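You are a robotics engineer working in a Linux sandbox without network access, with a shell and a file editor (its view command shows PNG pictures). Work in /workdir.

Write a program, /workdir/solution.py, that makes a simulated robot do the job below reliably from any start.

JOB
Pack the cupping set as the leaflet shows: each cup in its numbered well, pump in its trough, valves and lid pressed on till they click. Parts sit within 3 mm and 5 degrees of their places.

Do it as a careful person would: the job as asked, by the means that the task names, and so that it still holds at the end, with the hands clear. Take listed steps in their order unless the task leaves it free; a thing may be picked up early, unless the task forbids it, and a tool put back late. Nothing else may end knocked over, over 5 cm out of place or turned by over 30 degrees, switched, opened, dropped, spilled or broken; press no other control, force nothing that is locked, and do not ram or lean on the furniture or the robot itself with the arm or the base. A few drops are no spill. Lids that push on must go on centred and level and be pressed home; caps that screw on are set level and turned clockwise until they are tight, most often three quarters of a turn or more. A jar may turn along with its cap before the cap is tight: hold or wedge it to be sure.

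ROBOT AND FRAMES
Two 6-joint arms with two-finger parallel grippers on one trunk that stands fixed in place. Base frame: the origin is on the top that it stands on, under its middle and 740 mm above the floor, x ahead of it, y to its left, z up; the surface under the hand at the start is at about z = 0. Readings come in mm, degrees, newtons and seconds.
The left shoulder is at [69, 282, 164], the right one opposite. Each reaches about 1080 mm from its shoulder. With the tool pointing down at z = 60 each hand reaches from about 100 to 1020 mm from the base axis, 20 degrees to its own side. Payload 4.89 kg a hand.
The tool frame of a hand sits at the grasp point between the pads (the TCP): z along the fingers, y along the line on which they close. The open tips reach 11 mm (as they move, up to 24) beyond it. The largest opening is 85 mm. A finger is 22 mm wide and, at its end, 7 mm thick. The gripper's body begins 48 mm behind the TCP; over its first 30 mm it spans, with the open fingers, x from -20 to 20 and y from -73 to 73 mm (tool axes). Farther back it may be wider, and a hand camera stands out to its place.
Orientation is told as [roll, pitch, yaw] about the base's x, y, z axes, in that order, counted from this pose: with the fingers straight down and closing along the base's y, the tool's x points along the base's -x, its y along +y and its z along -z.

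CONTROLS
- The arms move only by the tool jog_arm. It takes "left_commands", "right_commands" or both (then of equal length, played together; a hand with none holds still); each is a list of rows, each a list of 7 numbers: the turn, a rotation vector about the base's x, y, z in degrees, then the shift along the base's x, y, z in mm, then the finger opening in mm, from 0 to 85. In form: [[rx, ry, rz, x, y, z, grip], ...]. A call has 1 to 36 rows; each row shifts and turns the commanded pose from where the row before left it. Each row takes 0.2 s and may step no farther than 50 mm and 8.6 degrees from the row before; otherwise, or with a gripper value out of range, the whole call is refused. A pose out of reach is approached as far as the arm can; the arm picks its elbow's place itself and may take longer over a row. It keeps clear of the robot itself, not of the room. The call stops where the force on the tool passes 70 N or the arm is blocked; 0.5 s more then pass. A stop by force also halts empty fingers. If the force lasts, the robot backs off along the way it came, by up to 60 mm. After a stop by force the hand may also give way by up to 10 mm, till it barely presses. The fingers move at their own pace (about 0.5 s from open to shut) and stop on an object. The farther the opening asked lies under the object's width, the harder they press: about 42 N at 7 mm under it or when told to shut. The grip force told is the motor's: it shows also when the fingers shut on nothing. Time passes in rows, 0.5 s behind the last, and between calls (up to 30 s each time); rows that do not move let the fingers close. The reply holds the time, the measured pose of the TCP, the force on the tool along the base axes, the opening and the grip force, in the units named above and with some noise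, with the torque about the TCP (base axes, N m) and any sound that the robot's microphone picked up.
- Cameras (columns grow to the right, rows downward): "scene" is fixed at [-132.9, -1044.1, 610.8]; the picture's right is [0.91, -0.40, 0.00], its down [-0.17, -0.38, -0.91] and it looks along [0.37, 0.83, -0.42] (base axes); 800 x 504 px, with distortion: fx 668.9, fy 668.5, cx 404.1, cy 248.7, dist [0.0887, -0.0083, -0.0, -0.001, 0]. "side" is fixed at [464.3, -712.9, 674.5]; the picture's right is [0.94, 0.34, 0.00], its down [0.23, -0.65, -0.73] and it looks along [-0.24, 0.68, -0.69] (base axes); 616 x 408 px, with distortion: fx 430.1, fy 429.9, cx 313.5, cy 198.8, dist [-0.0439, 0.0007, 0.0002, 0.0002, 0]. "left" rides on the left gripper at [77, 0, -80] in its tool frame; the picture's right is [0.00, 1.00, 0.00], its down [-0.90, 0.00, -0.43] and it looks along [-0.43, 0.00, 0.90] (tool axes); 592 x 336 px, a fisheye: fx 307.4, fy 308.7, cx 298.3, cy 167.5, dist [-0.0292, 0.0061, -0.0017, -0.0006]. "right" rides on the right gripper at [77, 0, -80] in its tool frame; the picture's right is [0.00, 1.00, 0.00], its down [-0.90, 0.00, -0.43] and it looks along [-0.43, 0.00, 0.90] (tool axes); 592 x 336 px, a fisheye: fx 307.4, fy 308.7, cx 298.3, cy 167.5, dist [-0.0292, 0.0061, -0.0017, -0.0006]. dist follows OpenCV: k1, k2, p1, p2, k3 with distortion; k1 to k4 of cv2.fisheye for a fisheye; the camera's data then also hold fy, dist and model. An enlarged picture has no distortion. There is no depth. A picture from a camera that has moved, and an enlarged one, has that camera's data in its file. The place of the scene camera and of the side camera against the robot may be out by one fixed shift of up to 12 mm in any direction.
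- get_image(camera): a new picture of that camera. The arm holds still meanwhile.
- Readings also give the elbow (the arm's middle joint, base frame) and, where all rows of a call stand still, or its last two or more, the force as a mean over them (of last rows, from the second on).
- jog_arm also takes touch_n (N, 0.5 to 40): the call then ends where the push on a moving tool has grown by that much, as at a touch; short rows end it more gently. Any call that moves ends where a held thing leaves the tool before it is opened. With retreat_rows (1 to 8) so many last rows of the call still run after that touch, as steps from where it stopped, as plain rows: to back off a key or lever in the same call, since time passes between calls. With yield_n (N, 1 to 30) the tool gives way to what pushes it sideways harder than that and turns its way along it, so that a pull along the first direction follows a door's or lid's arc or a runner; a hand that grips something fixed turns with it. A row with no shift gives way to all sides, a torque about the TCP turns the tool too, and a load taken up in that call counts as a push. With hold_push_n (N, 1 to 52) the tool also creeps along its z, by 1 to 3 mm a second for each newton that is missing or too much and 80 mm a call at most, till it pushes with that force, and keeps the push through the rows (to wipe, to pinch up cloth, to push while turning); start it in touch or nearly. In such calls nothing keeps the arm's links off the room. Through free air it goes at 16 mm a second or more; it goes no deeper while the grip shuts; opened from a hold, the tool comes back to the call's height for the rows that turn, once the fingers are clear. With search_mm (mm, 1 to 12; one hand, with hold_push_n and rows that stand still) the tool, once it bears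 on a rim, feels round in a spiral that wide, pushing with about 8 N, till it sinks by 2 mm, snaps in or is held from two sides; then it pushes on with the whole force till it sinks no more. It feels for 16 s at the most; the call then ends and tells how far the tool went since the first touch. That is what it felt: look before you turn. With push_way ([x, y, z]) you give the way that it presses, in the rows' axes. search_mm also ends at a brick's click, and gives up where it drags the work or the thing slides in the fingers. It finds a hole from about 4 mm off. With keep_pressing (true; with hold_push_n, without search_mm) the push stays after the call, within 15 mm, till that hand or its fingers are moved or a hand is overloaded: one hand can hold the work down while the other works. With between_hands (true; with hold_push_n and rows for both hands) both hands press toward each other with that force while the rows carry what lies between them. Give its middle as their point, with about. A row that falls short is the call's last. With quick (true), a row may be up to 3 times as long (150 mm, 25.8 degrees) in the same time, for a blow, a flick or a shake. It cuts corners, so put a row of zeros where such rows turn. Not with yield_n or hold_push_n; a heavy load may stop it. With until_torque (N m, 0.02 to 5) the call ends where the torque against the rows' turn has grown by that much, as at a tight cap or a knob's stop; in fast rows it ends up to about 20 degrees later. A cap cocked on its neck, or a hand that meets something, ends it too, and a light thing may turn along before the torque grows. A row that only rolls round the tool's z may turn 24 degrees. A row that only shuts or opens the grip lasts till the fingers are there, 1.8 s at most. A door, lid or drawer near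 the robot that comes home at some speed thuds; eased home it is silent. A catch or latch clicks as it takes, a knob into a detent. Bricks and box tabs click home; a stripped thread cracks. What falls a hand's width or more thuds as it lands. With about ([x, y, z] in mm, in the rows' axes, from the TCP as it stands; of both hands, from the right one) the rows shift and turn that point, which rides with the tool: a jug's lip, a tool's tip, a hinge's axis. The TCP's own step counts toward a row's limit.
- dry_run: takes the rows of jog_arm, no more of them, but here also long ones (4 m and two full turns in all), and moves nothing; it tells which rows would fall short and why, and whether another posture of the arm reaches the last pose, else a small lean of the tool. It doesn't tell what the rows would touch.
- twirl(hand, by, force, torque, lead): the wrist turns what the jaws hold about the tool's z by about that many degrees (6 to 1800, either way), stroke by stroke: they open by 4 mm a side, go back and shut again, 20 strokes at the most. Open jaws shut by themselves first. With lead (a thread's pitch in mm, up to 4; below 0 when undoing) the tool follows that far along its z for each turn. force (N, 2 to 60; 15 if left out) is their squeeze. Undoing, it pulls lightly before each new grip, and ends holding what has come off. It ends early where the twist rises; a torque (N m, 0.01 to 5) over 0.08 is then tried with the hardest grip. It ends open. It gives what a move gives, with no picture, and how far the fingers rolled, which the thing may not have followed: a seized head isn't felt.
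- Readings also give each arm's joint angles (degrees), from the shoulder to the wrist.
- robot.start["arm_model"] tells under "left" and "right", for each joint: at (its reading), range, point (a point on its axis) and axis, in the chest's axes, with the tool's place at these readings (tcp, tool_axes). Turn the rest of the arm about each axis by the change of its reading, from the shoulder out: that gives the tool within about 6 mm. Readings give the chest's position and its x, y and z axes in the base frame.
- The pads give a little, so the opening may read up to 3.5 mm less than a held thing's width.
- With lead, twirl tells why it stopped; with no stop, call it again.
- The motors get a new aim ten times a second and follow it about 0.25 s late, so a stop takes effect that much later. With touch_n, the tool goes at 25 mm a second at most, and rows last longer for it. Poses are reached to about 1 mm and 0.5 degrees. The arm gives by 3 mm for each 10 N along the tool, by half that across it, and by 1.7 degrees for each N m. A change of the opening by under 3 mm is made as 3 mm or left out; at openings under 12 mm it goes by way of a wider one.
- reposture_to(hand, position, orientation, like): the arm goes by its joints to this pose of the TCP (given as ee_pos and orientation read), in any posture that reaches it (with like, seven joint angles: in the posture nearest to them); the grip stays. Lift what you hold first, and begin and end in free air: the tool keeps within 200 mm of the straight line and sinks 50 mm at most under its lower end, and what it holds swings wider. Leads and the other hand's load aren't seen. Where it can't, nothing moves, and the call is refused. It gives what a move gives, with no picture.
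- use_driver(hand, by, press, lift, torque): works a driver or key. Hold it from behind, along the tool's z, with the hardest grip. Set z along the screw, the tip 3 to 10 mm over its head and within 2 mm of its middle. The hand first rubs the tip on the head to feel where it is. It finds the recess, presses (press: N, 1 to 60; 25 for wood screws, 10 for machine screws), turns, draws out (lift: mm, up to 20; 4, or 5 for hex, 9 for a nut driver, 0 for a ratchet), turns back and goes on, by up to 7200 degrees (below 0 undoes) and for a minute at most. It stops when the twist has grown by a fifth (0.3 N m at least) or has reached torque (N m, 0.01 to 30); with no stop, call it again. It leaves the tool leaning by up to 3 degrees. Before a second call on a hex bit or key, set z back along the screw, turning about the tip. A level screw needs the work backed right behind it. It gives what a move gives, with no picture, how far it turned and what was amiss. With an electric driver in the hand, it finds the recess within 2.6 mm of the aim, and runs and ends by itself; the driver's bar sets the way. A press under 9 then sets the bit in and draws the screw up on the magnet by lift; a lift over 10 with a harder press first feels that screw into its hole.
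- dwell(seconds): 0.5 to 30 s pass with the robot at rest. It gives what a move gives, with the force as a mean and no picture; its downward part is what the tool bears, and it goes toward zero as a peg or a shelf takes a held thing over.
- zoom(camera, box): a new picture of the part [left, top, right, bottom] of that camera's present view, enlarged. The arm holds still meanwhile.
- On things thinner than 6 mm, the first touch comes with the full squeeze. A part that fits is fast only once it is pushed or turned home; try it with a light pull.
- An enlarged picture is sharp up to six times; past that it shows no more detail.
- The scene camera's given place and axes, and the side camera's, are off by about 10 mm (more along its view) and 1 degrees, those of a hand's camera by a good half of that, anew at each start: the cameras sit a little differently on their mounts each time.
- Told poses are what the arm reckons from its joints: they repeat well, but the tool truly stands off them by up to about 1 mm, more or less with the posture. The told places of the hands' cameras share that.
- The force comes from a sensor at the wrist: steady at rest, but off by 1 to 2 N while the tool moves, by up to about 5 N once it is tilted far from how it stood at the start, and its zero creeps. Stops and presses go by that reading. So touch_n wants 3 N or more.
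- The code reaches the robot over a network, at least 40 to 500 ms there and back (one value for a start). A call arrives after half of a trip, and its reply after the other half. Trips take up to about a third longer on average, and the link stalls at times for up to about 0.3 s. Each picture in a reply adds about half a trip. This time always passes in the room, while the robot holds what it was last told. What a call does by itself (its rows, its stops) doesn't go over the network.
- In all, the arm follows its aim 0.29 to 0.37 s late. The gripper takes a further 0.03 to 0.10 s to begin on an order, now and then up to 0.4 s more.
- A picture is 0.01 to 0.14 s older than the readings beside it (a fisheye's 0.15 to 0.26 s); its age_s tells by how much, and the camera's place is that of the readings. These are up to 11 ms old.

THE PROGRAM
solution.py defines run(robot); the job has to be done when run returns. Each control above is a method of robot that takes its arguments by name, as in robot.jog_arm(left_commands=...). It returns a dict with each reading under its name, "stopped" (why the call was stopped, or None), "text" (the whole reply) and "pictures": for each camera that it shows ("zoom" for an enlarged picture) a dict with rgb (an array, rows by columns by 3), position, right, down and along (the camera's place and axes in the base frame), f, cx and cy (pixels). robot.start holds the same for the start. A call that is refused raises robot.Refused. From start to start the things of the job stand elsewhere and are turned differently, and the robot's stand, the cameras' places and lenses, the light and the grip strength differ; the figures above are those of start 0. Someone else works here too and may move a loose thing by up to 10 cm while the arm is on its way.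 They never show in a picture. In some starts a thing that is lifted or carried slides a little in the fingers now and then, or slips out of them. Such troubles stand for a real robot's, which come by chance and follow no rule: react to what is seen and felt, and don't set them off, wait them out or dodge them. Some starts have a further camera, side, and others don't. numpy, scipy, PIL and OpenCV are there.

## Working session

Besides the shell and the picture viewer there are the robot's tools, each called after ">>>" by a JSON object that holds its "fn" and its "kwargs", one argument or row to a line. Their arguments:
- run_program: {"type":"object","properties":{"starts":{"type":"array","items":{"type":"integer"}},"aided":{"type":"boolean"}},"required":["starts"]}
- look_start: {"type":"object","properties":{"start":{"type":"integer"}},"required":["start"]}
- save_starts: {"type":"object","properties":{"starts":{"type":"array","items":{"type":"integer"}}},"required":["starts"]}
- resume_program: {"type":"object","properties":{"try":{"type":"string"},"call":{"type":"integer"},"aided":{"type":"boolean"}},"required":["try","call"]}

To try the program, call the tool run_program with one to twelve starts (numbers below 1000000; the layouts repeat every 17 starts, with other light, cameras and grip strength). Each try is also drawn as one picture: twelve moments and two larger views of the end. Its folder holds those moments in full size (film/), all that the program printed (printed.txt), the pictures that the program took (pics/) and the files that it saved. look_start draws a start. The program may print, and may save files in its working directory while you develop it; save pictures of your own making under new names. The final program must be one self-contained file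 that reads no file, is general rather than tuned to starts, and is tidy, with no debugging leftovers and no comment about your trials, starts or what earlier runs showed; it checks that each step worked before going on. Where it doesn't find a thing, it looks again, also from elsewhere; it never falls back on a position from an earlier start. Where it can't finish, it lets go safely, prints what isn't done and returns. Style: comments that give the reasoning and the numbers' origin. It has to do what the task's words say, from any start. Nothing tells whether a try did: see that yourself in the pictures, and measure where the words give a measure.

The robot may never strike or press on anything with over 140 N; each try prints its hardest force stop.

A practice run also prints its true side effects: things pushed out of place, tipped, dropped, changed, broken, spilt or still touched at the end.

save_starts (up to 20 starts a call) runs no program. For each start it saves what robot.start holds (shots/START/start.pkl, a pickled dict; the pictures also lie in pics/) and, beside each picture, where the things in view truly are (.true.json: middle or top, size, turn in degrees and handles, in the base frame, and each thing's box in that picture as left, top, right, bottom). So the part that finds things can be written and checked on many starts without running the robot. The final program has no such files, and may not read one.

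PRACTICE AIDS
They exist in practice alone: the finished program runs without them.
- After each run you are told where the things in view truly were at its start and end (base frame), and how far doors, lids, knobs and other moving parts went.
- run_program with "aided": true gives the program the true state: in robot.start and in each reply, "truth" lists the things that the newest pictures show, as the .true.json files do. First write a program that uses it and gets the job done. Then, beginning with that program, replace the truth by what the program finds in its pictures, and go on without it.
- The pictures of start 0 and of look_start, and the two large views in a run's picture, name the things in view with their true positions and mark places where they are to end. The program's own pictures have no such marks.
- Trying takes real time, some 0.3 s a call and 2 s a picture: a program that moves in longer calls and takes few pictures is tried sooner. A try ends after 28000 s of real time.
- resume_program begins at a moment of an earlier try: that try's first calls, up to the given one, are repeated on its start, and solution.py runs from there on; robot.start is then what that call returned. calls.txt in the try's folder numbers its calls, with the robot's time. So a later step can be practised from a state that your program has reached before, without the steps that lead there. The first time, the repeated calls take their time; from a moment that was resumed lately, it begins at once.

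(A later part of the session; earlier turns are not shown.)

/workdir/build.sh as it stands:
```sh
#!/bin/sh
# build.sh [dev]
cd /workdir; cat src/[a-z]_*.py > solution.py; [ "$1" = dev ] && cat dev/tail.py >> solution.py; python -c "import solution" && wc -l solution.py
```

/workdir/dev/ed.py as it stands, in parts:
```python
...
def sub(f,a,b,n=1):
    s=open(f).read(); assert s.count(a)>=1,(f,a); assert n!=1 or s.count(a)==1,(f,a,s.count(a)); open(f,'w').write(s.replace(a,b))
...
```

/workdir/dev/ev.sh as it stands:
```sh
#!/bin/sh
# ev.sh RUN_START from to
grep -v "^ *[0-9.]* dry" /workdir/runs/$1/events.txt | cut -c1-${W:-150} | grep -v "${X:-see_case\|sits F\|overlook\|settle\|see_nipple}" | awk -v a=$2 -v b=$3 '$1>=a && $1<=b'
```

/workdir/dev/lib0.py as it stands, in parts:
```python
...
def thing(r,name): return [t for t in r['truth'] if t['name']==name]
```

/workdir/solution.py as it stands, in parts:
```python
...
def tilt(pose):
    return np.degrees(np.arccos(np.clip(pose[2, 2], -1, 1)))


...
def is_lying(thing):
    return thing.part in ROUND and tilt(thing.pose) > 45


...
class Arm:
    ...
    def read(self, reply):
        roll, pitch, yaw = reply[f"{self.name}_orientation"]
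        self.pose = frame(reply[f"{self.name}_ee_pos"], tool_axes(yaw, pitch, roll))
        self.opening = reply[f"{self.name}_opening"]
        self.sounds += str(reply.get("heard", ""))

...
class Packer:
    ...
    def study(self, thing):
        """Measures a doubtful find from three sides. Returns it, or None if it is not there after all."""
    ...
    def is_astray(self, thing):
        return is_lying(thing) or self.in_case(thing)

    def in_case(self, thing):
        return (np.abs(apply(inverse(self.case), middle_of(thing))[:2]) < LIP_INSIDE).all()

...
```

```bash
cd /workdir && cat src/f_job.py
```

```text
# ---------------------------------------------------------------- the job

class Unfinished(Exception):
    """The job cannot go on."""


# The leaflet's steps in their order, each with its parts' seats in the case's frame.
Seat = namedtuple("Seat", "name part pose")
STEPS = [[Seat(cup.name, cup, level((x, y, WELL_FLOOR))) for cup, (x, y, _) in zip(CUPS, WELLS)],
         [Seat(f"valve {number}", VALVE, level((x, y, WELL_FLOOR + VALVE_SEAT)))
          for number, (x, y, _) in enumerate(WELLS, 1)],
         [Seat("pump", PUMP, level(PUMP_SEAT))],
         [Seat("lid", LID, level((0, 0, INSERT_TOP)))]]


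def resting_height(part):
    """Where a loose part's underside is expected, and give or take how much. The lid lies on rails."""
    return (10, 6) if part is LID else (TRAY_FLOOR, 1.0 if part is VALVE else 2.0)


def underside(thing):
    return apply(thing.pose, thing.part.points)[:, 2].min()


class Packer:
    """The right arm packs the cups and valves, the left one the pump and the lid, where they can."""

    def __init__(self, robot):
        self.left, self.right = Arm(robot, "left"), Arm(robot, "right")
        self.arm = self.right   # the one at work
        self.case = None        # its pose, as last seen
        self.tray = (0.6, [])   # the best support so far for the cups' tray, and its rim
        self.packed = []        # the seats that are filled
        self.loose = []         # the things seen lying about
        self.vacated = []       # the things as they stood when they were taken up
        self.hemmed_in = set()  # the parts for which no grip was found
        self.begun = None       # the seat that was last worked at
        self.upset = False      # whether something may have fallen

    def pack_all(self):
        for arm in (self.left, self.right):
            if not any(self.attempt(arm, self.calibrate_camera) for _ in range(2)):
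                raise Unfinished(f"the {arm.name} camera cannot be calibrated on the case")
        for waiting in STEPS:
            near, far = (self.right, self.left) if waiting[0].part in ROUND else (self.left, self.right)
            # The order within a step is free: a part that fails waits until the others are out of its way.
            for arm in (near, near, far, near, far):
                waiting = [seat for seat in waiting if not self.attempt(arm, self.pack, seat)]
            if waiting:
                raise Unfinished(f"the {waiting[0].name} failed again and again")

    def attempt(self, arm, task, *arguments):
        """Tries a task up to three times, but not again if the arm has no room. Returns whether it worked."""
        for _ in range(3):
            try:
                self.empty_hand()
                self.hand_over(arm)
                task(*arguments)
                return True
            except Mishap as mishap:
                print(f"Setback: {mishap}.")
                self.upset = True
                if isinstance(mishap, NoRoom):
                    break
        return False

    def empty_hand(self):
        if self.upset:
            self.arm.rise_to(220)
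        if self.arm.load:
            self.put_back()

    def park(self, arm):
        """Stretched up and turned inward, an arm has its shoulder and its hand out of the other's way."""
        arm.rise_to(240)
        arm.travel(frame((430, 215 * arm.side, 950), tool_axes(0, -90)), grip=85)

    def hand_over(self, arm):
        if arm is not self.arm:
            self.park(self.arm)
            self.arm = arm
            arm.travel(frame((400, 250 * arm.side, 330), DOWN))

    def leave(self):
        """Ends with the hands empty and clear. A load with nowhere to go is lowered until it rests."""
        arm = self.arm
        with contextlib.suppress(Mishap, arm.robot.Refused):
            self.empty_hand()
        with contextlib.suppress(Mishap, arm.robot.Refused):
            if arm.load:
                arm.feel_to(shifted(arm.aim, -UP * arm.aim[2, 3]))
                self.let_go()
            self.park(arm)

    # ---- looking

    def contents(self):
        return [Thing(part, self.case @ pose) for _, part, pose in self.packed]

    def fixtures(self):
        return [Thing(CASE, self.case)] + self.contents() + self.tray[1]

    def others(self, thing):
        """The loose things without this one, and without its like that were taken to be in its place."""
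        return [other for other in self.loose if other.part.tint != thing.part.tint or not overlap(other, thing)]

    def overlook(self, spot, height, yaw):
        """A picture of a spot on the table from an upright hand, turned as near to yaw as it can."""
        arm = self.arm
        ahead = 0.36 * (height + 80) - 77  # the free part of the picture is centred 20 degrees ahead
        arm.rise_to(160)
        for change in (0, 45, -45, 90, -90, 135, -135, 180):
            pose = level((*spot, height), yaw + change) @ frame((-ahead, 0, 0), DOWN)
            if length(arm.outward(pose)) > arm.NEAREST + 15 and pose[0, 3] < 520 and arm.reaches(pose):
                arm.grip = arm.grip if arm.load else 85.0
                arm.move(pose)
                return arm.look().past(arm.carried())
        raise NoRoom("a spot cannot be looked at")

    def sweep(self, spots, height, yaws):
        """Pictures of those spots that the arm can look at, from one side after the other."""
        for yaw, spot in itertools.product(yaws, spots):
            with contextlib.suppress(NoRoom):
                yield self.overlook(spot, height, yaw * self.arm.side)

    def find_case(self):
        last = [] if self.case is None else [self.case[:2, 3]]
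        for view in self.sweep(last + [(310, y) for y in (80, -80, 240, -260, 420)], 330, (-90, 90, 0)):
            for _, (_, pose) in find_all(view, [CASE], 0, 0.5 if self.arm.mount.any() else 10):
                self.case = level((*pose[:2, 3], 0), heading(pose[:2, 0]))
                return
        raise Unfinished("the case is nowhere to be seen")

    def calibrate_camera(self):
        """The cameras sit up to 10 mm off their told places, and the wells leave only 1 mm of play."""
        arm = self.arm
        if self.case is None:
            self.find_case()
        views, poses = [], []
        square = heading(self.case[:2, 0])
        nearest = square + 90 * round((arm.twist(arm.aim)[0] - square) / 90)
        for quarter, height in ((0, 270), (0, 170), (1, 170), (2, 270), (2, 170), (3, 200)):
            view = self.overlook(self.case[:2, 3], height, nearest + 90 * quarter)
            support, pose = home_in(view, CASE, self.case, slack=25, rise=10)
            if support < 0.6:
                self.find_case()
                raise Mishap("the case is not where it was")
            views.append(view)
            poses.append(pose)
        mount, case, support = calibrate(views, poses)
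        if support < 0.6:
            self.find_case()
            raise Mishap("the views of the case do not agree")
        arm.mount, self.case = mount, case

    def see_case(self, view):
        """Brings the case's pose up to date; if it has been moved far, finds it anew."""
        view = view.past(self.contents() + self.arm.carried())
        spread = [3, 3, 0.2, 0.03, 0.03, 1.5]
        support, pose = fit([view], CASE, self.case, spread)
        if support < 0.75:
            guess = slide(view, CASE, self.case, 15)[1]
            rough = fit([view], CASE, guess, spread, reach=6)[1]
            support, pose = best([(support, pose), fit([view], CASE, guess, spread, rough)])
        if support < 0.5:
            self.arm.rise_to(220)
            self.find_case()
            raise Mishap("the case is not where it was")
        self.case = level((*pose[:2, 3], 0), heading(pose[:2, 0]))

    def see_tray(self, view):
        for support, tray in find_all(view.past([Thing(CASE, self.case)]), [TRAY], 0, 0.5):
            if view.share_shown(tray) > 0.7:  # three corners tell its length from its width
                self.tray = best([self.tray, (support, [Thing(RIM, tray.pose)])])

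    def see_loose(self, view, part):
        """Notes the loose things of a part's tray that a view shows, and forgets those that are gone."""
        view = view.past(self.contents())
        fallen = [thing.part for thing in self.loose if is_lying(thing)] + [part] * self.upset
        for kinds in (CUPS, [VALVE]) if part in ROUND else ([PUMP], [LID]):
            floor, rise = resting_height(kinds[0])
            found = find_all(view.past([Thing(CASE, self.case)]), kinds, floor, rise, fallen)
            seen = [thing for _, thing in found if not self.in_case(thing)]
            if part in fallen and part in kinds:  # it may have fallen onto the case
                cups = [packed for packed in self.contents() if packed.part in CUPS and part in ROUND]
                seen += [thing for _, thing in find_all(view, [part], INSERT_TOP, 3 * rise, fallen)
                         if self.in_case(thing) and not any(overlap(thing, cup) for cup in cups)]
            self.loose = seen + [old for old in self.loose if old.part not in kinds or not (
                view.share_shown(old) > 0.9 or any(overlap(old, new) for new in seen))]

    def study(self, thing):
        """Measures a doubtful find from three sides. Returns it, or None if it is not there after all."""
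        part, middle = thing.part, middle_of(thing)
        views = list(self.sweep([middle[:2]], 190, (-120, 0, 120)))
        if len(views) < 2:
            raise NoRoom(f"the {part.name} cannot be looked at")
        for view in views:
            self.see_loose(view, part)
        near = [other for other in self.loose if other.part is part and length(middle_of(other) - middle) < 40]
        views = [view.past(self.fixtures()) for view in views]
        support, found = best(triangulate(views, guess) for guess in [thing] + near[:1])
        self.loose = self.others(thing)
        if support < BORNE_OUT:
            return None
        self.loose = self.others(found) + [found]
        return found

    def is_astray(self, thing):
        return is_lying(thing) or self.in_case(thing)

    def in_case(self, thing):
        return (np.abs(apply(inverse(self.case), middle_of(thing))[:2]) < LIP_INSIDE).all()

    def see_load(self, view):
        """Measures how the part sits in the fingers: it may have slid down between them, or swung."""
        part, held = self.arm.load
        expected, across = view.tool @ held, view.tool[:3, 1]
        ahead = unit(np.cross(across, UP))
        axes = np.column_stack([ahead, across, np.cross(ahead, across)])
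        # Too little of a valve shows to tell much more than its height, but it is too light to swing.
        spread = [0.4, 0.2, 2, 0.2, 0.2, 0.2] if part is VALVE else [2, 0.2, 3, 0.2, 3, 0.2]
        support, pose = fit([view], part, expected, spread, axes=axes)
        if support < (0.4 if part is VALVE else 0.6):
            guesses = [nudged(expected, np.array([0, 0, -sag, 0, swing, 0]), axes) for sag in (0, 3, 6, 9, 12)
                       for swing in ([0] if part is VALVE else (0, -5, 5, -10, 10))]
            guesses.sort(key=lambda guess: -slide(view, part, guess, 0)[0])
            other = best(fit([view], part, guess, spread, axes=axes) for guess in guesses[:4])
            if other[0] > support + 0.1:
                support, pose = other
        if support > 0.4:
            self.arm.load = Thing(part, inverse(view.tool) @ pose)
        elif part is not VALVE:
            raise Mishap(f"the {part.name} has shifted too far in the fingers")

    def see_nipple(self, view, seat):
        """A cup has play in its well, so a valve is aimed at the cup itself. Returns its offset."""
        _, cup, pose = STEPS[0][STEPS[1].index(seat)]
        view = view.past([Thing(CASE, self.case)] + self.arm.carried())
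        support, seen = fit([view], cup, self.case @ pose, [1.5, 1.5, 0.1, 0.05, 0.05, 1])
        if support < 0.35:
            raise Mishap(f"{cup.name} cannot be made out in its well")
        return (seen - self.case @ pose)[:3, 3] * [1, 1, 0]

    def sits(self, seat, views):
        """Whether the views show the part within 3 mm and 5 degrees of its seat."""
        self.see_case(views[-1].past([Thing(seat.part, self.case @ seat.pose)]))
        views = [view.past(self.fixtures() if seat.part in CUPS else []) for view in views]
        expected = self.case @ seat.pose
        spread = [2, 2, 4, 2, 3, 2] if len(views) > 1 else [2, 2, 0.7, 1, 1, 2]
        support, pose = fit(views, seat.part, expected, spread, axes=expected[:3, :3])
        slant = tilt(pose) if seat.part in ROUND else length(turn_vector(pose @ inverse(expected)))
        if seat.part is PUMP and tilt(pose) > 2.5:  # with its handle on the rim, it leans by 4 degrees
            return False
        # The edges of an empty seat bear out up to half of an outline, and a cup's is faint on white.
        return support > (0.5 if seat.part in CUPS else 0.62) and length((pose - expected)[:3, 3]) < 3 and slant < 5

    # ---- picking

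    def search(self, part):
        """Looks over the part's tray, then all around for where it may have fallen, at last from near."""
        side = -1 if part in ROUND else 1
        tray = [(320, y * side) for y in (300, 110, 500)]
        around = tray + [(320, y * side) for y in (-80, -270)]
        near = [(x, y * side) for y in range(600, -400, -150) for x in (220, 420)]
        for spots, height, yaws in ((tray, 330, [-90]), (around, 330, [90, 180, 0]), (near, 200, [-90, 90])):
            for view in self.sweep(spots, height, yaws):
                if part in ROUND:
                    self.see_tray(view)
                self.see_loose(view, part)
                if any(thing.part is part for thing in self.loose):
                    return
            self.upset = True
        raise Unfinished(f"no {part.name} is to be seen")

    def seat_places(self, seat):
        """The poses in which a part may be set into its seat, each with an extra cost."""
        return [(0, self.case @ seat.pose @ spin) for spin in symmetries(seat.part)]

    def spare_places(self, part, loose):
        """Places known to be flat and free: where such parts stood, for the pump amid the emptied tray."""
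        if part is LID:
            return [(0, pose @ spin) for other, pose in self.vacated if other is LID for spin in symmetries(LID)]
        spots = [pose[:3, 3] for other, pose in self.vacated if other in ROUND]
        if part is PUMP:
            return [(0, shifted(stance, np.mean(spots, axis=0))) for stance in stances(PUMP)[::5]]
        spots = [spot for spot in spots if all(
            length((middle_of(other) - spot)[:2]) > part.radius + other.part.radius for other in loose)]
        places = [(0, level(spot, yaw)) for spot in spots for yaw in range(0, 360, 30)]
        # A fallen part that cannot be stood up at once is laid down so that the next grip can do it.
        for pose in (shifted(lying(part, yaw), spot) for spot in spots for yaw in range(0, 360, 60)):
< truncated lines 293-317 >
...      for _, grip in sorted(options, key=first)[:200]:
            tool = pose @ grip
            if arm.reaches(drawn_back(tool, APPROACH), shifted(tool, -UP * 2), shifted(tool, UP * APPROACH)):
                return grip
        return None

    def plan_grip(self, thing, seat):
        """A grip or None, and whether it serves for the seat. If not, it serves to set the thing down better."""
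        part = thing.part
        if not is_lying(thing) and (grip := self.choose_grip(thing, self.seat_places(seat))) is not None:
            return grip, True
        if not self.vacated:
            self.vacated.append(Thing(part, level((*middle_of(thing)[:2], underside(thing)))))
        places = self.spare_places(part, self.others(thing))
        if part is PUMP:  # there is no gain in moving it to where it lies
            places = [place for place in places if length((place[1] - thing.pose)[:3, 3]) > 30]
        return self.choose_grip(thing, places) if part is PUMP or is_lying(thing) else None, False

    def plan_pick(self, seat):
        """The thing to take next, the grip, and whether that serves for the seat; or None to plan anew."""
        part = seat.part
        if not any(thing.part is part for thing in self.loose):
            self.search(part)
        things = [thing for thing in self.loose if thing.part is part]
        things.sort(key=lambda thing: (self.is_astray(thing), length(middle_of(thing) - self.case[:3, 3])))
        for thing in things:
            if (self.is_astray(thing) or part in self.hemmed_in) and (thing := self.study(thing)) is None:
                return None
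            grip, serves = self.plan_grip(thing, seat)
            if grip is not None:
                return thing, grip, serves
        if part in self.hemmed_in and is_lying(thing):
            return self.roll_clear(thing)
        self.hemmed_in.add(part)
        raise NoRoom(f"the {self.arm.name} hand has no room to grip the {part.name}")

    def roll_clear(self, thing):
        """Rolls a lying part, under the shut fingertips, towards where the fingers can get round it."""
        arm, (part, pose) = self.arm, thing
        obstacles = self.fixtures() + self.others(thing)
        body = apply(pose, part.points) + 3 * UP
        top = apply(pose, UP * 0.7 * part.middle[2]) + UP * (part.width / 2 + fingertip(0))
        options = []
        for way in circle(16):
            if min(gap(body + way * far, obstacles) for far in (10, 20, 30)) < 0:
                continue
            tools = [shifted(pose, way * 30) @ grip for _, grip in grips(thing)]
            gain = min([200] + [approach_cost(arm, tool, part, obstacles) for tool in tools])
            # The tips travel twice as far as the part, and so leave it behind: they had best start short of it.
            for lead, half in itertools.product((-6, 0, 7), (0, 180)):
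                tool = frame(top + way * lead, tool_axes(heading(way) + half))
                room = sum(awkwardness(arm, shifted(tool, way * far), 0, obstacles) for far in (0, 20, 40))
                options += [(gain + room + lead, tool, way)] * (room < np.inf)
        for _, tool, way in sorted(options, key=first):
            if arm.reaches(shifted(tool, UP * APPROACH), tool, shifted(tool, way * 40)):
                arm.travel(shifted(tool, UP * APPROACH), grip=0)
                if arm.feel_to(shifted(tool, UP * 15)) or arm.feel_to(shifted(tool, -UP * 8), step=3):
                    arm.move(shifted(arm.aim, -UP))
                    arm.feel_to(shifted(arm.aim, way * 40), step=3)
                return arm.rise_to(160)
        raise NoRoom(f"the {arm.name} hand has no room to roll the {part.name} clear")

    def confirm(self, thing, grip, view):
        """It, or a neighbour, may have been moved while the hand was on its way. If the plan still
        holds, returns the thing as it is seen now, and the tool's pose on it."""
        part = thing.part
        self.see_loose(view, part)
        for seen in (new for new in self.loose if new.part is part):
            turns = [seen.pose @ spin @ grip for spin in spins(seen)]
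            tool = min(turns, key=lambda tool: length(turn_vector(tool @ inverse(view.tool))))
            if (length(middle_of(seen) - middle_of(thing)) < 8 and length(turn_vector(tool @ inverse(view.tool))) < 10
                    and clearance(tool, HANDLING[part].wide, self.fixtures() + self.others(seen)) > 0):
                return seen, tool
        return None

    def pick(self, seat):
        """Takes up a part for the seat. One that has fallen over is first stood up."""
        arm, part = self.arm, seat.part
        for _ in range(8):
            if not (plan := self.plan_pick(seat)):
                continue
            thing, grip, serves = plan
            arm.rise_to(140)
            arm.travel(drawn_back(thing.pose @ grip, APPROACH), HANDLING[part].wide)
            view = arm.look(middle_of(thing))
            self.loose = self.others(thing)
            if found := (thing, thing.pose @ grip) if self.is_astray(thing) else self.confirm(thing, grip, view):
                self.loose = self.others(found[0])
                self.grasp(*found, view)
                if serves:
                    return
                self.put_back()
        raise NoRoom(f"the {arm.name} hand cannot get hold of the {part.name}")

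    def reach_round(self, thing, tool, far_view):
        """Brings the open fingers down round the thing. Returns its pose and the tool's, as then known."""
        arm, (part, seen) = self.arm, thing
        grip = inverse(seen) @ tool
        # A last look from just over its top: it must still be there, and two views tell its height.
        over = apply(seen, part.points)[:, 2].max() + 14 - apply(tool, UP * fingertip(part.width))[2]
        if arm.feel_to(drawn_back(tool, over)):
            raise Mishap(f"the fingers met something above the {part.name}")
        arm.jog(arm.still(2))
        views = [far_view, arm.look(middle_of(thing), 2.5 * part.radius)]
        spread = resting_spread(thing, 3, resting_height(part)[1])
        spread[5] = 2 if len(spins(thing)) < 3 else 0.01  # an upright round part shows no yaw
        if fit(views[1:], part, seen, spread)[0] < BORNE_OUT:
            raise Mishap(f"the {part.name} is no longer under the fingers")
        pose = fit(views, part, seen, spread)[1]
        arm.move(drawn_back(pose @ grip, over))
        # A finger may come down on a tray's rim; all but a valve can still be gripped from there.
        if arm.feel_to(pose @ grip) and (arm.pose - pose @ grip)[2, 3] > (3 if part is VALVE else 7):
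            raise Mishap(f"the fingers met something on their way down to the {part.name}")
        if part is VALVE and arm.feel_to(shifted(arm.aim, -UP * 12), step=3):
            # It is too small for the pictures to tell whether it stands on the tray or on the table.
            floor = apply(arm.pose, np.vstack(finger_points(arm.opening)))[:, 2].min()
            change = floor - underside(Thing(part, pose))
            if abs(change) > 2.5:
                spread[2] = 0.3
                pose = fit(views, part, shifted(pose, UP * change), spread, pose)[1]
            arm.move(shifted(arm.aim, UP * 4), pose @ grip, step=4)
        return pose, pose @ grip

    def grasp(self, thing, tool, far_view):
        arm, part = self.arm, thing.part
        pose, tool = self.reach_round(thing, tool, far_view)
        arm.jog(arm.still(1))
        off = inverse(arm.pose) @ tool
        arm.set_grip(HANDLING[part].shut)
        if abs(arm.opening - part.width) > 3.5:
            arm.set_grip(HANDLING[part].wide)
            raise Mishap(f"the fingers did not close on the {part.name}")
        # The pads centre and square the part; along them it stays as it stood.
        along = frame(off[:3, 3] * [1, 0, 1], turn(turn_vector(off) * [0, 1, 0]))
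        arm.load = Thing(part, along @ inverse(tool) @ pose)
        if not self.is_astray(thing):
            self.vacated.append(Thing(part, pose))
        arm.rise_to(arm.aim[2, 3] + HANDLING[part].lift - underside(thing))
        if part is LID and arm.aim[0, 3] > 380:  # it needs 153 mm to turn, which the leaflet does not leave
            arm.travel(shifted(arm.aim, [380 - arm.aim[0, 3], 0, 0]))

    # ---- placing

    def holding(self, pose, height=0.0):
        """The tool pose that puts the load at a pose, or that high above it."""
        return shifted(pose, UP * height) @ inverse(self.arm.load.pose)

    def carry(self, places):
        """Takes the load to above the place at which the hand has the most room, and returns that."""
        arm, (part, held) = self.arm, self.arm.load
        for _, pose in self.rank_places(part, inverse(held), places, self.fixtures() + self.loose):
            above = self.holding(pose, HANDLING[part].lift - underside(Thing(part, pose)))
            if arm.reaches(above, self.holding(pose)):
                arm.move(above)
                return pose
        raise NoRoom(f"the {arm.name} hand has no room to set the {part.name} down")

    def let_go(self):
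        """Opens the fingers, and draws them straight up until they are clear of the part."""
        arm = self.arm
        opening, arm.load = HANDLING[arm.load.part].free, None
        arm.set_grip(opening)
        arm.rise_to(arm.aim[2, 3] + 45)

    def put_back(self):
        arm, part = self.arm, self.arm.load.part
        pose = self.carry(self.spare_places(part, self.loose))
        if arm.feel_to(self.holding(pose, 20)) or arm.feel_to(self.holding(pose, -8), step=3):
            arm.move(shifted(arm.aim, UP * 2))
        self.let_go()
        self.loose.append(Thing(part, pose))
        arm.rise_to(160)

    def aim_at(self, seat, place):
        """From just over the seat, measures the load in the fingers and the seat. Returns the seat's pose."""
        arm, part = self.arm, seat.part
        hover = self.holding(self.case @ place, HANDLING[part].hover)
        if part is VALVE:  # it would hide the nipple, if it were not held back from the camera's side
            hover = shifted(hover, -18 * unit(hover[:3, 0] * [1, 1, 0]))
        if arm.feel_to(hover):
            raise Mishap(f"the {part.name} met something on its way down")
        arm.jog(arm.still(1))
        view = arm.look(apply(self.case @ place, UP * 15), 50) if part is VALVE else arm.look()
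        self.see_load(view)
        if part is VALVE:
            return shifted(self.case @ place, self.see_nipple(view, seat))
        self.see_case(view)
        return self.case @ place

    def insert(self, seat):
        """Lowers the load into its seat. Returns the pose at which it went in."""
        arm, part = self.arm, seat.part
        handling = HANDLING[part]
        place = inverse(self.case) @ self.carry(self.seat_places(seat))
        view = arm.look()
        self.see_load(view)
        self.see_case(view)
        arm.move(self.holding(self.case @ place, 104 - place[2, 3]))  # fast only while it is above all else
        # After a miss it is measured again; if it misses once more, the places around are tried.
        for x, y in ((0, 0), (0, 0), (1.5, 0), (-1.5, 0), (0, 1.5), (0, -1.5), (3, 0), (-3, 0)):
            target = self.aim_at(seat, place)
            ahead = unit(arm.aim[:3, 0] * [1, 1, 0])
            aimed = shifted(target, x * ahead + y * np.cross(UP, ahead))
            # It goes down until it rests, unless the fingers would come down on the case before that.
            stop = next((height for height in range(handling.drop) if clearance(
                self.holding(aimed, height), handling.free, self.fixtures()) > 1.5), handling.drop)
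            arm.settle(self.holding(aimed, handling.depth + 6), arm.load.pose[:3, 3], 0.3 if part is LID else 0.7)
            arm.sounds = ""
            arm.feel_to(shifted(arm.aim, UP * ((stop or -6) - handling.depth - 6)), step=3)
            if (arm.pose @ arm.load.pose - target)[2, 3] < handling.play and not (part is PUMP and self.swung()):
                return target
            arm.rise_to(arm.aim[2, 3] + 8)
        raise Mishap(f"the {part.name} does not go in")

    def swung(self):
        """If the pump's handle catches on the rim, the pump turns in the fingers and no touch is felt."""
        before = self.arm.load.pose
        self.see_load(self.arm.look())
        return length(turn_vector(self.arm.load.pose @ inverse(before))) > 1.5

    def press_home(self, part, pose):
        """Presses on the middle of the top with shut fingertips. Catches take up to 45 N."""
        arm = self.arm
        top = apply(pose, UP * part.points[:, 2].max()) + UP * fingertip(0)
        tool = frame(top, tool_axes(arm.twist(arm.aim)[0]))
        if length(arm.outward(tool)) < arm.NEAREST:
            tool = frame(top + (UP + arm.aim[:3, 2]) * -fingertip(0), arm.aim[:3, :3])
        arm.travel(shifted(tool, UP * 18), grip=0)
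        arm.jog(arm.still(2))
        if not arm.feel_to(shifted(tool, -UP * 6), step=3):
            raise Mishap(f"the {part.name} is not under the fingers")
        arm.press((22, 32, 42, 51))
        if not arm.clicked():
            raise Mishap(f"the {part.name} does not click")

    def inspect(self, seat):
        """Whether the part sits in its seat, looking from up to three sides.

        A touch or a click has told the height of the other parts; the pump's takes two views.
        """
        needed, views = 2 if seat.part is PUMP else 1, []
        yaws = self.arm.side * self.arm.twist(self.arm.aim)[0] + np.array([0, 180, 90])
        for view in self.sweep([(self.case @ seat.pose)[:2, 3]], 260 if seat.part is LID else 170, yaws):
            views.append(view)
            if len(views) >= needed and self.sits(seat, views[-needed:]):
                return True
        return False

    def pack(self, seat):
        arm, part = self.arm, seat.part
        if self.begun is seat and self.inspect(seat):  # an earlier try has left it in its place
            pose = self.case @ seat.pose
        else:
            self.pick(seat)
            self.begun, arm.sounds = seat, ""
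            pose = self.insert(seat)
            self.let_go()
        if part in (VALVE, LID) and not arm.clicked():
            self.press_home(part, pose)
        if not self.inspect(seat):
            raise Mishap(f"the {seat.name} does not sit in its place")
        self.packed.append(seat)
        self.loose = [thing for thing in self.loose if thing.part is not part or part is VALVE]
        self.upset = False


def run(robot):
    packer = Packer(robot)
    try:
        packer.pack_all()
        print("The cupping set is packed.")
    except (Unfinished, Mishap, robot.Refused) as reason:
        missing = [seat.name for seats in STEPS for seat in seats if seat not in packer.packed]
        print(f"Not finished: {reason}. Still to pack: {', '.join(missing)}.")
    packer.leave()
```

```bash
cd /workdir && sed -n 288,322p src/f_job.py && cat dev/drop.py dev/ed.py dev/h.py && cat dev/tail.py
```

```text
        spots = [spot for spot in spots if all(
            length((middle_of(other) - spot)[:2]) > part.radius + other.part.radius for other in loose)]
        places = [(0, level(spot, yaw)) for spot in spots for yaw in range(0, 360, 30)]
        # A fallen part that cannot be stood up at once is laid down so that the next grip can do it.
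        for pose in (shifted(lying(part, yaw), spot) for spot in spots for yaw in range(0, 360, 60)):
            tools = [pose @ grip for _, grip in grips(Thing(part, pose))[:2]]
            cost = min(approach_cost(self.arm, tool, part, self.fixtures() + loose) for tool in tools)
            places += [(100 + cost, pose)] * (cost < np.inf)
        return places

    def rank_places(self, part, grip, places, obstacles):
        """The places at which the hand has room with this grip, as (cost, pose), the best first."""
        handling = HANDLING[part]
        tools = [shifted(pose, UP * (handling.drop + 1)) @ grip for _, pose in places]
        costs = [(extra + awkwardness(self.arm, tool, handling.free, obstacles), pose)
                 for (extra, pose), tool in zip(places, tools)]
        return sorted((entry for entry in costs if entry[0] < np.inf), key=first)

    def choose_grip(self, thing, places):
        """The grip, in the thing's frame, with the most room both where it lies and where it is to go."""
        arm, (part, pose) = self.arm, thing
        obstacles = self.fixtures() + self.others(thing)
        options = []
        for cost, grip in grips(thing):
            turned = [spin @ grip for spin in spins(thing)]
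            costs = [approach_cost(arm, pose @ g, part, obstacles) for g in turned]
            if min(costs) < np.inf:
                for there, _ in self.rank_places(part, grip, places, obstacles)[:1]:
                    options += [(cost + here + there, g) for here, g in zip(costs, turned) if here < np.inf]
        for _, grip in sorted(options, key=first)[:200]:
            tool = pose @ grip
            if arm.reaches(drawn_back(tool, APPROACH), shifted(tool, -UP * 2), shifted(tool, UP * APPROACH)):
                return grip
        return None



# ---- injected drops
_carry = Packer.carry
DROP = {}
def carry(self, places):
    arm = self.arm; part = arm.load.part
    if not DROP:
        rng = DROP['rng'] = np.random.default_rng(int(abs(arm.robot.start['pictures']['left']['rgb'].astype(int).sum())))
        DROP['seats'] = set(rng.choice(5, 2, replace=False)) | {5 + rng.integers(5)} | {10 + rng.integers(2)}
        note('drops planned', DROP['seats'])
    n = len(self.packed)
    if n in DROP['seats']:
        DROP['seats'].discard(n); rng = DROP['rng']
        pose = self.rank_places(part, inverse(arm.load.pose), places, self.fixtures() + self.loose)[0][1]
        above = self.holding(pose, HANDLING[part].lift - underside(Thing(part, pose)))
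        rows = arm.rows([above]); k = int(rng.uniform(0, 0.75) * len(rows))
        rows = rows[:k + 2]
        for r in rows[k:]: r[6] = min(85.0, part.width + 14.0)
        arm.grip = rows[-1][6]; arm.load = None
        arm.jog(rows + arm.still(5))
        print('INJECTED DROP of', part.name, 'at', arm.pose[:3, 3])
        raise Mishap(f'the {part.name} left the fingers')
    return _carry(self, places)
Packer.carry = carry
A,B,C,D,E,F=['/workdir/src/'+x for x in ('a_geometry.py','b_vision.py','c_finding.py','d_arm.py','e_grips.py','f_job.py')]
def sub(f,a,b,n=1):
    s=open(f).read(); assert s.count(a)>=1,(f,a); assert n!=1 or s.count(a)==1,(f,a,s.count(a)); open(f,'w').write(s.replace(a,b))
def between(f,a,b,new):
    s=open(f).read(); i=s.index(a); j=s.index(b,i) if b else len(s); open(f,'w').write(s[:i]+new+s[j:])
"""offline helpers"""
import sys,pickle,glob,time
sys.path.insert(0,'/workdir')
from mont import mont
for f in sorted(glob.glob('/workdir/src/[a-c]_*.py')): exec(compile(open(f).read(),f,'exec'))
np.set_printoptions(suppress=True,precision=2,linewidth=170)
M0={'right':np.array([0.03,-2.5,-7.83,-0.11,1.03,-0.51]),'left':np.array([2.71,8.43,-8.61,-0.05,0.33,-0.02])}
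M0={k:np.r_[v[:3],CAMERA[:3,:3]@v[3:]] for k,v in M0.items()}
def old(r): return pickle.load(open(glob.glob('/workdir/runs/%s_*/log.pkl'%r)[0],'rb'))
def V(e,m=None): return View(e['pic'],e['mp'],e['open'],M0[e['hand']] if m is None else m)
COL={'black':(0,0,255),'white':(0,0,255),'hollow':(0,128,255),'plain':(255,0,255),'red':(0,255,0),'yellow':(255,0,0),'teal':(0,255,255),'glass':(0,200,0),'clear':(0,220,220)}
def draw(view,items,z=1,hand=False,label='',crop=None):
    im=cv2.resize(view.rgb[:,:,::-1].copy(),None,fx=z,fy=z,interpolation=cv2.INTER_CUBIC)
    P=lambda u:tuple(int(round(x)) for x in ((u+.5)*z-.5)*16)
    for part,pose in items:
        for pts,n,t in part.edges(view,pose):
            for u in view.project(apply(pose,pts)): cv2.circle(im,P(u),14,COL[t],-1,cv2.LINE_AA,4)
    if hand:
        for _,s in view.blockers[:6]:
            u=view.project(apply(view.tool,s.points)); h=cv2.convexHull(np.clip(u*z,-3e3,3e3).astype('i')); cv2.polylines(im,[h],True,(0,0,255),1)
    if crop:
        part,pose=items[0]; m=apply(pose,part.middle); u=view.project(m)*z; r=crop*view.scale(m)*z
        im=cv2.getRectSubPix(im,(int(2*r),int(2*r)),tuple(map(float,u))); im=cv2.resize(im,(592,592),interpolation=cv2.INTER_CUBIC)
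    cv2.putText(im,label,(4,20),0,.6,(0,255,0),2)
    return im
def show(p): return np.r_[p[:3,3],heading(p[:3,0]),tilt(p)]
FLAT=[5,5,.01,.01,.01,3]
for f in sorted(glob.glob('/workdir/src/[d-f]_*.py')): exec(compile(open(f).read(),f,'exec'))
PARTS={p.name:p for p in CUPS+[VALVE,PUMP,LID,CASE]}
TRUE={'cup 1': 'largest suction cup', 'cup 2': 'large suction cup', 'cup 3': 'middle suction cup', 'cup 4': 'small suction cup', 'cup 5': 'smallest suction cup','valve': 'yellow valve', 'pump': 'hand suction pump', 'lid': 'cupping case lid', 'case': 'cupping case'}
class E(dict):
    __getattr__=dict.get
    def view(s,mount=None):
        p=dict(s['pic']); p['rgb']=cv2.imread(s.file)[:,:,::-1].copy()
        return View(p,s.mp,s.open,s.mount if mount is None else mount)
    def contents(s): return [Thing(p,s.case@q) for n,p,q in (sum(STEPS,[])[:s.packed] if isinstance(s.packed,int) else [x for x in sum(STEPS,[]) if x.name in s.packed])]
    def true(s,part,near=None):
        T=[t for t in s.truth or [] if t['name']==TRUE[part.name]]
        return min(T,key=lambda t:0 if near is None else length(np.array(t['centre'])-near)) if T else None
def new(r):
    d=glob.glob('/workdir/runs/%s'%r+('' if '_' in r else '_*'))[0]; L=[E(e) for e in pickle.load(open(d+'/log.pkl','rb'))]
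    F=sorted(glob.glob(d+'/pics/*_zoom.png'),key=lambda f:int(f.split('/')[-1].split('_')[0]))
    for e,f in zip(L,F[len(F)-len(L):]): e['file']=f
    return L


# ======== development logging (not part of the final program)
import pickle, traceback, time as _time
np.set_printoptions(suppress=True, precision=1, linewidth=200)
LOG, NOW, EVENTS = [], {}, []
def note(*a):
    EVENTS.append('%6.1f ' % NOW.get('clock', 0) + ' '.join(str(x) for x in a))
_print = print
def print(*a):
    note('>>>', *a); _print('%.0f' % NOW.get('clock', 0), *a)
def sh(p): return np.r_[p[:3, 3], heading(p[:3, 0]), tilt(p)]
class Spy:
    def __init__(s, robot): s.r = robot; s.start = robot.start; s.Refused = robot.Refused; s.n = 0
    def __getattr__(s, name):
        def call(**k):
            reply = getattr(s.r, name)(**k); s.n += 1
            NOW['clock'] = reply.get('clock', NOW.get('clock', 0)); NOW['reply'] = reply
            if name == 'dry_run':
                if 'every row' not in reply['text']: note('dry', reply['text'][:200].replace('\n', ' '))
            elif reply.get('heard') or (reply['stopped'] and 'as was asked' not in reply['stopped']): note('#%d' % s.n, name, reply['stopped'], reply.get('heard'))
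            NOW['call'] = s.n
            return reply
        return call
def truth_of(part, near):
    key = {'cup 1': 'largest suction cup', 'cup 2': 'large suction cup', 'cup 3': 'middle suction cup', 'cup 4': 'small suction cup', 'cup 5': 'smallest suction cup',
           'valve': 'yellow valve', 'pump': 'hand suction pump', 'lid': 'cupping case lid', 'case': 'cupping case'}[part.name]
    T = [t for t in NOW.get('truth') or [] if t['name'] == key]
    return min(T, key=lambda t: length(np.array(t['centre']) - near)) if T else None
def vs(part, pose):
    m = apply(pose, part.middle); t = truth_of(part, m)
    return '' if t is None else 'err %s yaw %.1f/%.0f tilt %.1f/%.0f' % (m - t['centre'], heading(pose[:2, 0]), t['yaw'], tilt(pose), t['tilt'])
def inhand(load, tool):
    t = truth_of(load.part, apply(tool @ load.pose, load.part.middle))
    return '' if t is None else 'moved %s' % (apply(inverse(tool), t['centre']) - NOW['held'])
_look = Arm.look
def look(self, *a, **k):
    v = _look(self, *a, **k); r = NOW['reply']; NOW['truth'] = r.get('truth')
    pic = dict(r['pictures']['zoom']); pic['rgb'] = None
    tag = [f.name for f in traceback.extract_stack()[:-1] if not f.name.startswith(('w_', 'call'))][-2:]
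    P = NOW['packer']; 
    LOG.append(dict(tag='/'.join(tag), hand=self.name, mp=self.pose[:3, 3], open=self.opening, pic=pic, truth=r.get('truth'), mount=self.mount, call=NOW['call'], clock=NOW['clock'],
                    load=self.load and (self.load.part.name, self.load.pose), case=P.case, packed=[s.name for s in P.packed], tray=P.tray[1] and P.tray[1][0].pose, loose=[(t.part.name, t.pose) for t in P.loose]))
    note('pic', len(LOG) - 1, '#%d' % NOW['call'], LOG[-1]['tag'], sh(self.pose @ frame(axes=DOWN)))
    return v
Arm.look = look
_fit = fit
def fit(*a, **k):
    r = _fit(*a, **k); NOW['support'] = max(r[0], NOW.get('support', 0)); NOW['last'] = r; return r
def spy(cls, name, after):
    f = getattr(cls, name)
    def w_(self, *a, **k):
        NOW['support'] = 0; r = f(self, *a, **k); t = after(self, r, *a)
        if t is not None: note('  ', name, t)
        return r
    setattr(cls, name, w_)
S = lambda: 's%.2f' % NOW['support']
spy(Packer, 'see_case', lambda s, r, *a: f'{S()} {sh(s.case)} {vs(CASE, s.case)}')
spy(Packer, 'see_load', lambda s, r, v: f'{S()} {s.arm.load.pose[:3, 3]} pitch {np.degrees(np.arctan2(s.arm.load.pose[0, 2], -s.arm.load.pose[2, 2])):.1f} {vs(s.arm.load.part, v.tool @ s.arm.load.pose)} {inhand(s.arm.load, v.tool)}')
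spy(Packer, 'see_nipple', lambda s, r, *a: f'{S()} {r}')
spy(Packer, 'sits', lambda s, r, seat, v: f'{r} s{NOW["last"][0]:.2f} {(NOW["last"][1] - s.case @ seat.pose)[:3, 3]} {vs(seat.part, NOW["last"][1])}')
spy(Packer, 'see_loose', lambda s, r, *a: ' '.join('%s(%.0f,%.0f)' % (t.part.name[0] + t.part.name[4:5].strip('e'), *middle_of(t)[:2]) for t in s.loose))
spy(Packer, 'calibrate_camera', lambda s, r: f'{s.arm.mount.round(2).tolist()} {sh(s.case)} {vs(CASE, s.case)}')
spy(Packer, 'grasp', lambda s, r, t, *a: NOW.update(held=apply(s.arm.load.pose, t.part.middle)) or f'{t.part.name} open {s.arm.opening} held {s.arm.load.pose[:3, 3]}')
spy(Packer, 'reach_round', lambda s, r, t, *a: f'{S()} {vs(t.part, r[0])} tool {sh(r[1] @ frame(axes=DOWN))}')
spy(Packer, 'study', lambda s, r, t: f'{S()} ' + (f'{middle_of(r)} {vs(r.part, r.pose)}' if r else 'None'))
spy(Packer, 'roll_clear', lambda s, r, t: f'{sh(s.arm.aim @ frame(axes=DOWN))}')
spy(Packer, 'see_tray', lambda s, r, v: f'{s.tray[0]:.2f} {s.tray[1] and sh(s.tray[1][0].pose)}')
spy(Packer, 'park', lambda s, r, a: f'{a.name} {a.pose[:3, 3]} {NOW["reply"].get(a.name + "_joint angles")}')
spy(Arm, 'settle', lambda s, r, g, p, l: f'{apply(s.pose, p) - apply(g, p)} {turn_vector(s.pose @ inverse(g))}')
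spy(Arm, 'feel_to', lambda s, r, *a: r and f'touch z {(s.pose @ s.load.pose)[2, 3] if s.load else s.pose[2, 3] - fingertip(s.opening):.1f}' or None)
_jog = Arm.jog
def jog(self, rows, **o):
    want = self.aim
    for row in rows: want = nudged(want, np.roll(row[:6], 3))
    try: return _jog(self, rows, **o)
    finally:
        off = length((want - self.pose)[:3, 3])
        if off > 5 and not o: note('   astray %.1f' % off, sh(want @ frame(axes=DOWN)))
Arm.jog = jog
_init = Packer.__init__
def init(self, robot): _init(self, robot); NOW['packer'] = self
Packer.__init__ = init
_run = run
def run(robot):
    try: _run(Spy(robot))
    except Exception: print(traceback.format_exc())
    finally:
        pickle.dump(LOG, open('log.pkl', 'wb')); open('events.txt', 'w').write('\n'.join(EVENTS) + '\n')
```

```bash
cd /workdir && dev/ev.sh 030_start31 170 420 | head -90
```

```text
 170.6    reach_round s0.00 err [ 1.  -1.3  1.5] yaw -1.1/-86 tilt 0.1/0 tool [ 432.  -287.3   48.6  118.9    0.1]
 176.2    grasp cup 2 open 51.7 held [-0.1  0.  43.6]
 178.9 #92 jog_arm None thud
 178.9 >>> INJECTED DROP of cup 2 at [ 338.6 -198.9  163.1]
 178.9 >>> Setback: the cup 2 left the fingers.
 200.9    see_tray 0.93 [ 339.8 -373.4    0.5   93.5    0.1]
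 200.9    see_loose v(257,-378) v(254,-332) v(251,-286) v(259,-424) v(262,-470) c3(356,-417) c4(441,-368) c2(397,-250)
 227.2    see_loose v(250,-285) v(253,-332) c3(355,-416) c4(441,-366) c5(353,-316) c2(397,-258) v(257,-378) v(259,-424) v(262,-470)
 227.2    see_loose c4(440,-366) c5(352,-316) c2(400,-255) v(250,-285) v(253,-332) c3(355,-416) v(257,-378) v(259,-424) v(262,-470)
 227.2    see_loose v(251,-286) v(259,-424) v(256,-378) v(253,-332) v(262,-470) c3(354,-417) c5(353,-316) c2(394,-259) c4(440,-366)
 227.2    study s1.00 [ 397.2 -254.7   40.5] err [ 0.2 -0.7 -0.5] yaw -89.8/-83 tilt 13.5/13
 260.6 pic 28 #118 pack/pick [ 397.4 -283.7  161.4 -120.6   13.6]
 260.6    see_loose v(256,-378) v(253,-332) c3(354,-417) c5(353,-317) v(251,-286) v(259,-424) v(262,-470) c4(440,-366)
 281.1    see_tray 0.93 [ 339.8 -373.4    0.5   93.5    0.1]
 281.1    see_loose v(254,-332) v(257,-378) v(259,-424) v(252,-286) v(262,-470) c3(356,-417) c2(397,-250)
 307.1    see_loose v(250,-285) v(253,-331) c3(354,-416) c4(441,-366) c5(353,-317) c2(396,-258) c2(258,-174) v(257,-378) v(259,-424) v(262,-470)
 307.1    see_loose c5(353,-316) c4(441,-366) c2(400,-255) c5(359,-413) v(250,-285) v(253,-331) c2(258,-174) v(257,-378) v(259,-424) v(262,-470)
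 307.1    see_loose v(253,-332) v(250,-286) v(259,-424) v(256,-378) v(262,-471) c4(441,-366) c3(354,-417) c5(353,-316) c1(394,-254) c2(258,-174)
 307.1    study s1.00 [ 397.5 -255.2   39.2] err [ 0.5 -1.2 -1.8] yaw -82.4/-83 tilt 13.9/13
 340.7 pic 33 #134 pack/pick [ 401.5 -284.7  160.4 -128.3   14. ]
 340.7    see_loose v(253,-332) v(256,-378) v(259,-424) c4(442,-366) c5(354,-316) c3(354,-417) v(250,-286) v(262,-471) c2(258,-174)
 372.3    see_loose v(254,-332) v(251,-286) c3(394,-250) v(256,-378) v(259,-424) c4(442,-366) c5(354,-316) c3(354,-417) v(262,-471) c2(258,-174)
 372.3    see_loose v(251,-287) v(254,-332) c3(398,-252) v(256,-378) v(259,-424) c4(442,-366) c5(354,-316) c3(354,-417) v(262,-471) c2(258,-174)
 372.3    see_loose v(251,-287) v(253,-333) v(256,-379) v(259,-425) v(262,-471) c5(353,-317) c1(401,-258) c4(442,-366) c3(354,-417) c2(258,-174)
 372.3    study s1.00 None
 411.3    see_tray 0.93 [ 339.8 -373.4    0.5   93.5    0.1]
 411.3    see_loose v(254,-332) v(251,-286) v(259,-424) v(257,-378) v(262,-470) c3(355,-417) c2(397,-250)
```

```bash
cd /workdir && cat > /tmp/e.py <<'EOF'
exec(open('dev/ed.py').read())
sub(F,"""            places += [(100 + cost, pose)] * (cost < np.inf)
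        return places""","""            places.append((100 + cost, pose))
        return [place for place in places if place[0] < np.inf]""")
sub(F,"""                options += [(gain + room + lead, tool, way)] * (room < np.inf)
""","""                if room < np.inf:
                    options.append((gain + room + lead, tool, way))
""")
sub(F,"""        return is_lying(thing) or self.in_case(thing)""","""        return tilt(thing.pose) > 8 or self.in_case(thing)""")
sub(F,"""            if (self.is_astray(thing) or part in self.hemmed_in) and (thing := self.study(thing)) is None:""",
"""            if (self.upset or self.is_astray(thing)) and (thing := self.study(thing)) is None:""")
EOF
python /tmp/e.py && ./build.sh dev && cat dev/drop.py >> solution.py; dev/ev.sh 030_start31 2500 2620 | head -30
```

```text
1722 solution.py
2514.7    see_loose v(254,-332) v(251,-286) c3(394,-249) v(256,-379) v(259,-425) v(260,-469) c2(257,-174)
2514.7    see_loose v(251,-286) v(254,-332) c1(405,-254) v(256,-379) v(259,-425) v(260,-469) c2(257,-174)
2514.7    see_loose v(251,-287) v(253,-333) v(256,-379) v(259,-425) v(262,-471) c2(396,-255) c2(257,-174)
2514.7    study s1.00 None
2548.5 pic 181 #682 pack/pick [ 396.1 -255.2  159.5 -119.     0.2]
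2548.5    see_loose v(256,-378) v(262,-471) v(259,-424) c1(395,-253) v(251,-287) v(253,-333)
2548.5 >>> Setback: the right hand cannot get hold of the cup 2.
2567.5 #686 jog_arm stopped in row 21 (right hand): the arm was blocked (arm near the robot's body); the commanded pose is now the measured one None
2567.5    astray 213.9 [ 430.  -215.   950.   142.9   90. ]
2567.5 >>> Setback: stopped in row 21 (right hand): the arm was blocked (arm near the robot's body); the commanded pose is now the measured one.
2575.5    park right [ 430.1 -215.2  949.5] [24.3, -11.4, 0.0, 58.0, 136.4, 114.2, 0.1]
2584.7    see_tray 0.93 [ 339.8 -373.4    0.5   93.5    0.1]
2584.7    see_loose v(258,-424) v(255,-378) v(261,-470) v(252,-332) v(249,-286) c1(397,-252)
2602.9    see_tray 0.93 [ 339.8 -373.4    0.5   93.5    0.1]
2602.9    see_loose v(255,-378) v(258,-425) v(252,-332) v(249,-287) v(261,-471) c2(397,-261)
```

```bash
cd /workdir && cat > /tmp/e.py <<'EOF'
exec(open('dev/ed.py').read())
sub(F,"""            if (self.upset or self.is_astray(thing)) and (thing := self.study(thing)) is None:""",
"""            doubtful = self.upset or self.is_astray(thing) or part in self.hemmed_in
            if doubtful and (thing := self.study(thing)) is None:""")
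EOF
python /tmp/e.py && ./build.sh dev && cat dev/drop.py >> solution.py; ls runs/030_start31; grep -n "park" runs/030_start31/events.txt; grep -l "blocked" runs/*/events.txt; grep -n "68[3-8]" runs/030_start31/calls.txt | cut -c1-300 | head
```

```text
1723 solution.py
calls.txt
events.txt
film
film.png
log.pkl
pics
printed.txt
solution.py
1:   4.5    park right [ 430.  -214.8  950.3] [24.5, -11.2, 0.0, 57.6, 136.1, 114.6, 0.3]
10:  55.3    park left [429.8 215.1 949.8] [24.0, -11.5, 0.0, 58.0, 136.3, 113.7, 0.3]
246:1098.3    park right [ 429.5 -215.   949.8] [24.3, -11.4, 0.0, 58.0, 136.5, 114.4, 0.2]
330:1677.9    park left [429.2 215.  949.9] [24.4, -11.4, 0.0, 57.8, 136.1, 114.3, 0.3]
460:2575.5    park right [ 430.1 -215.2  949.5] [24.3, -11.4, 0.0, 58.0, 136.4, 114.2, 0.1]
545:3173.6    park left [428.8 214.9 950. ] [24.3, -11.5, 0.0, 57.9, 136.1, 114.2, 0.1]
runs/029_start5/events.txt
runs/030_start31/events.txt
509:509 1683.0 s dry_run
510:510 1687.9 s jog_arm
511:511 1688.4 s zoom
683:683 2560.3 s jog_arm
684:684 2561.9 s jog_arm
685:685 2562.4 s dry_run
686:686 2567.5 s jog_arm
687:687 2568.0 s dry_run
688:688 2568.4 s dry_run
```

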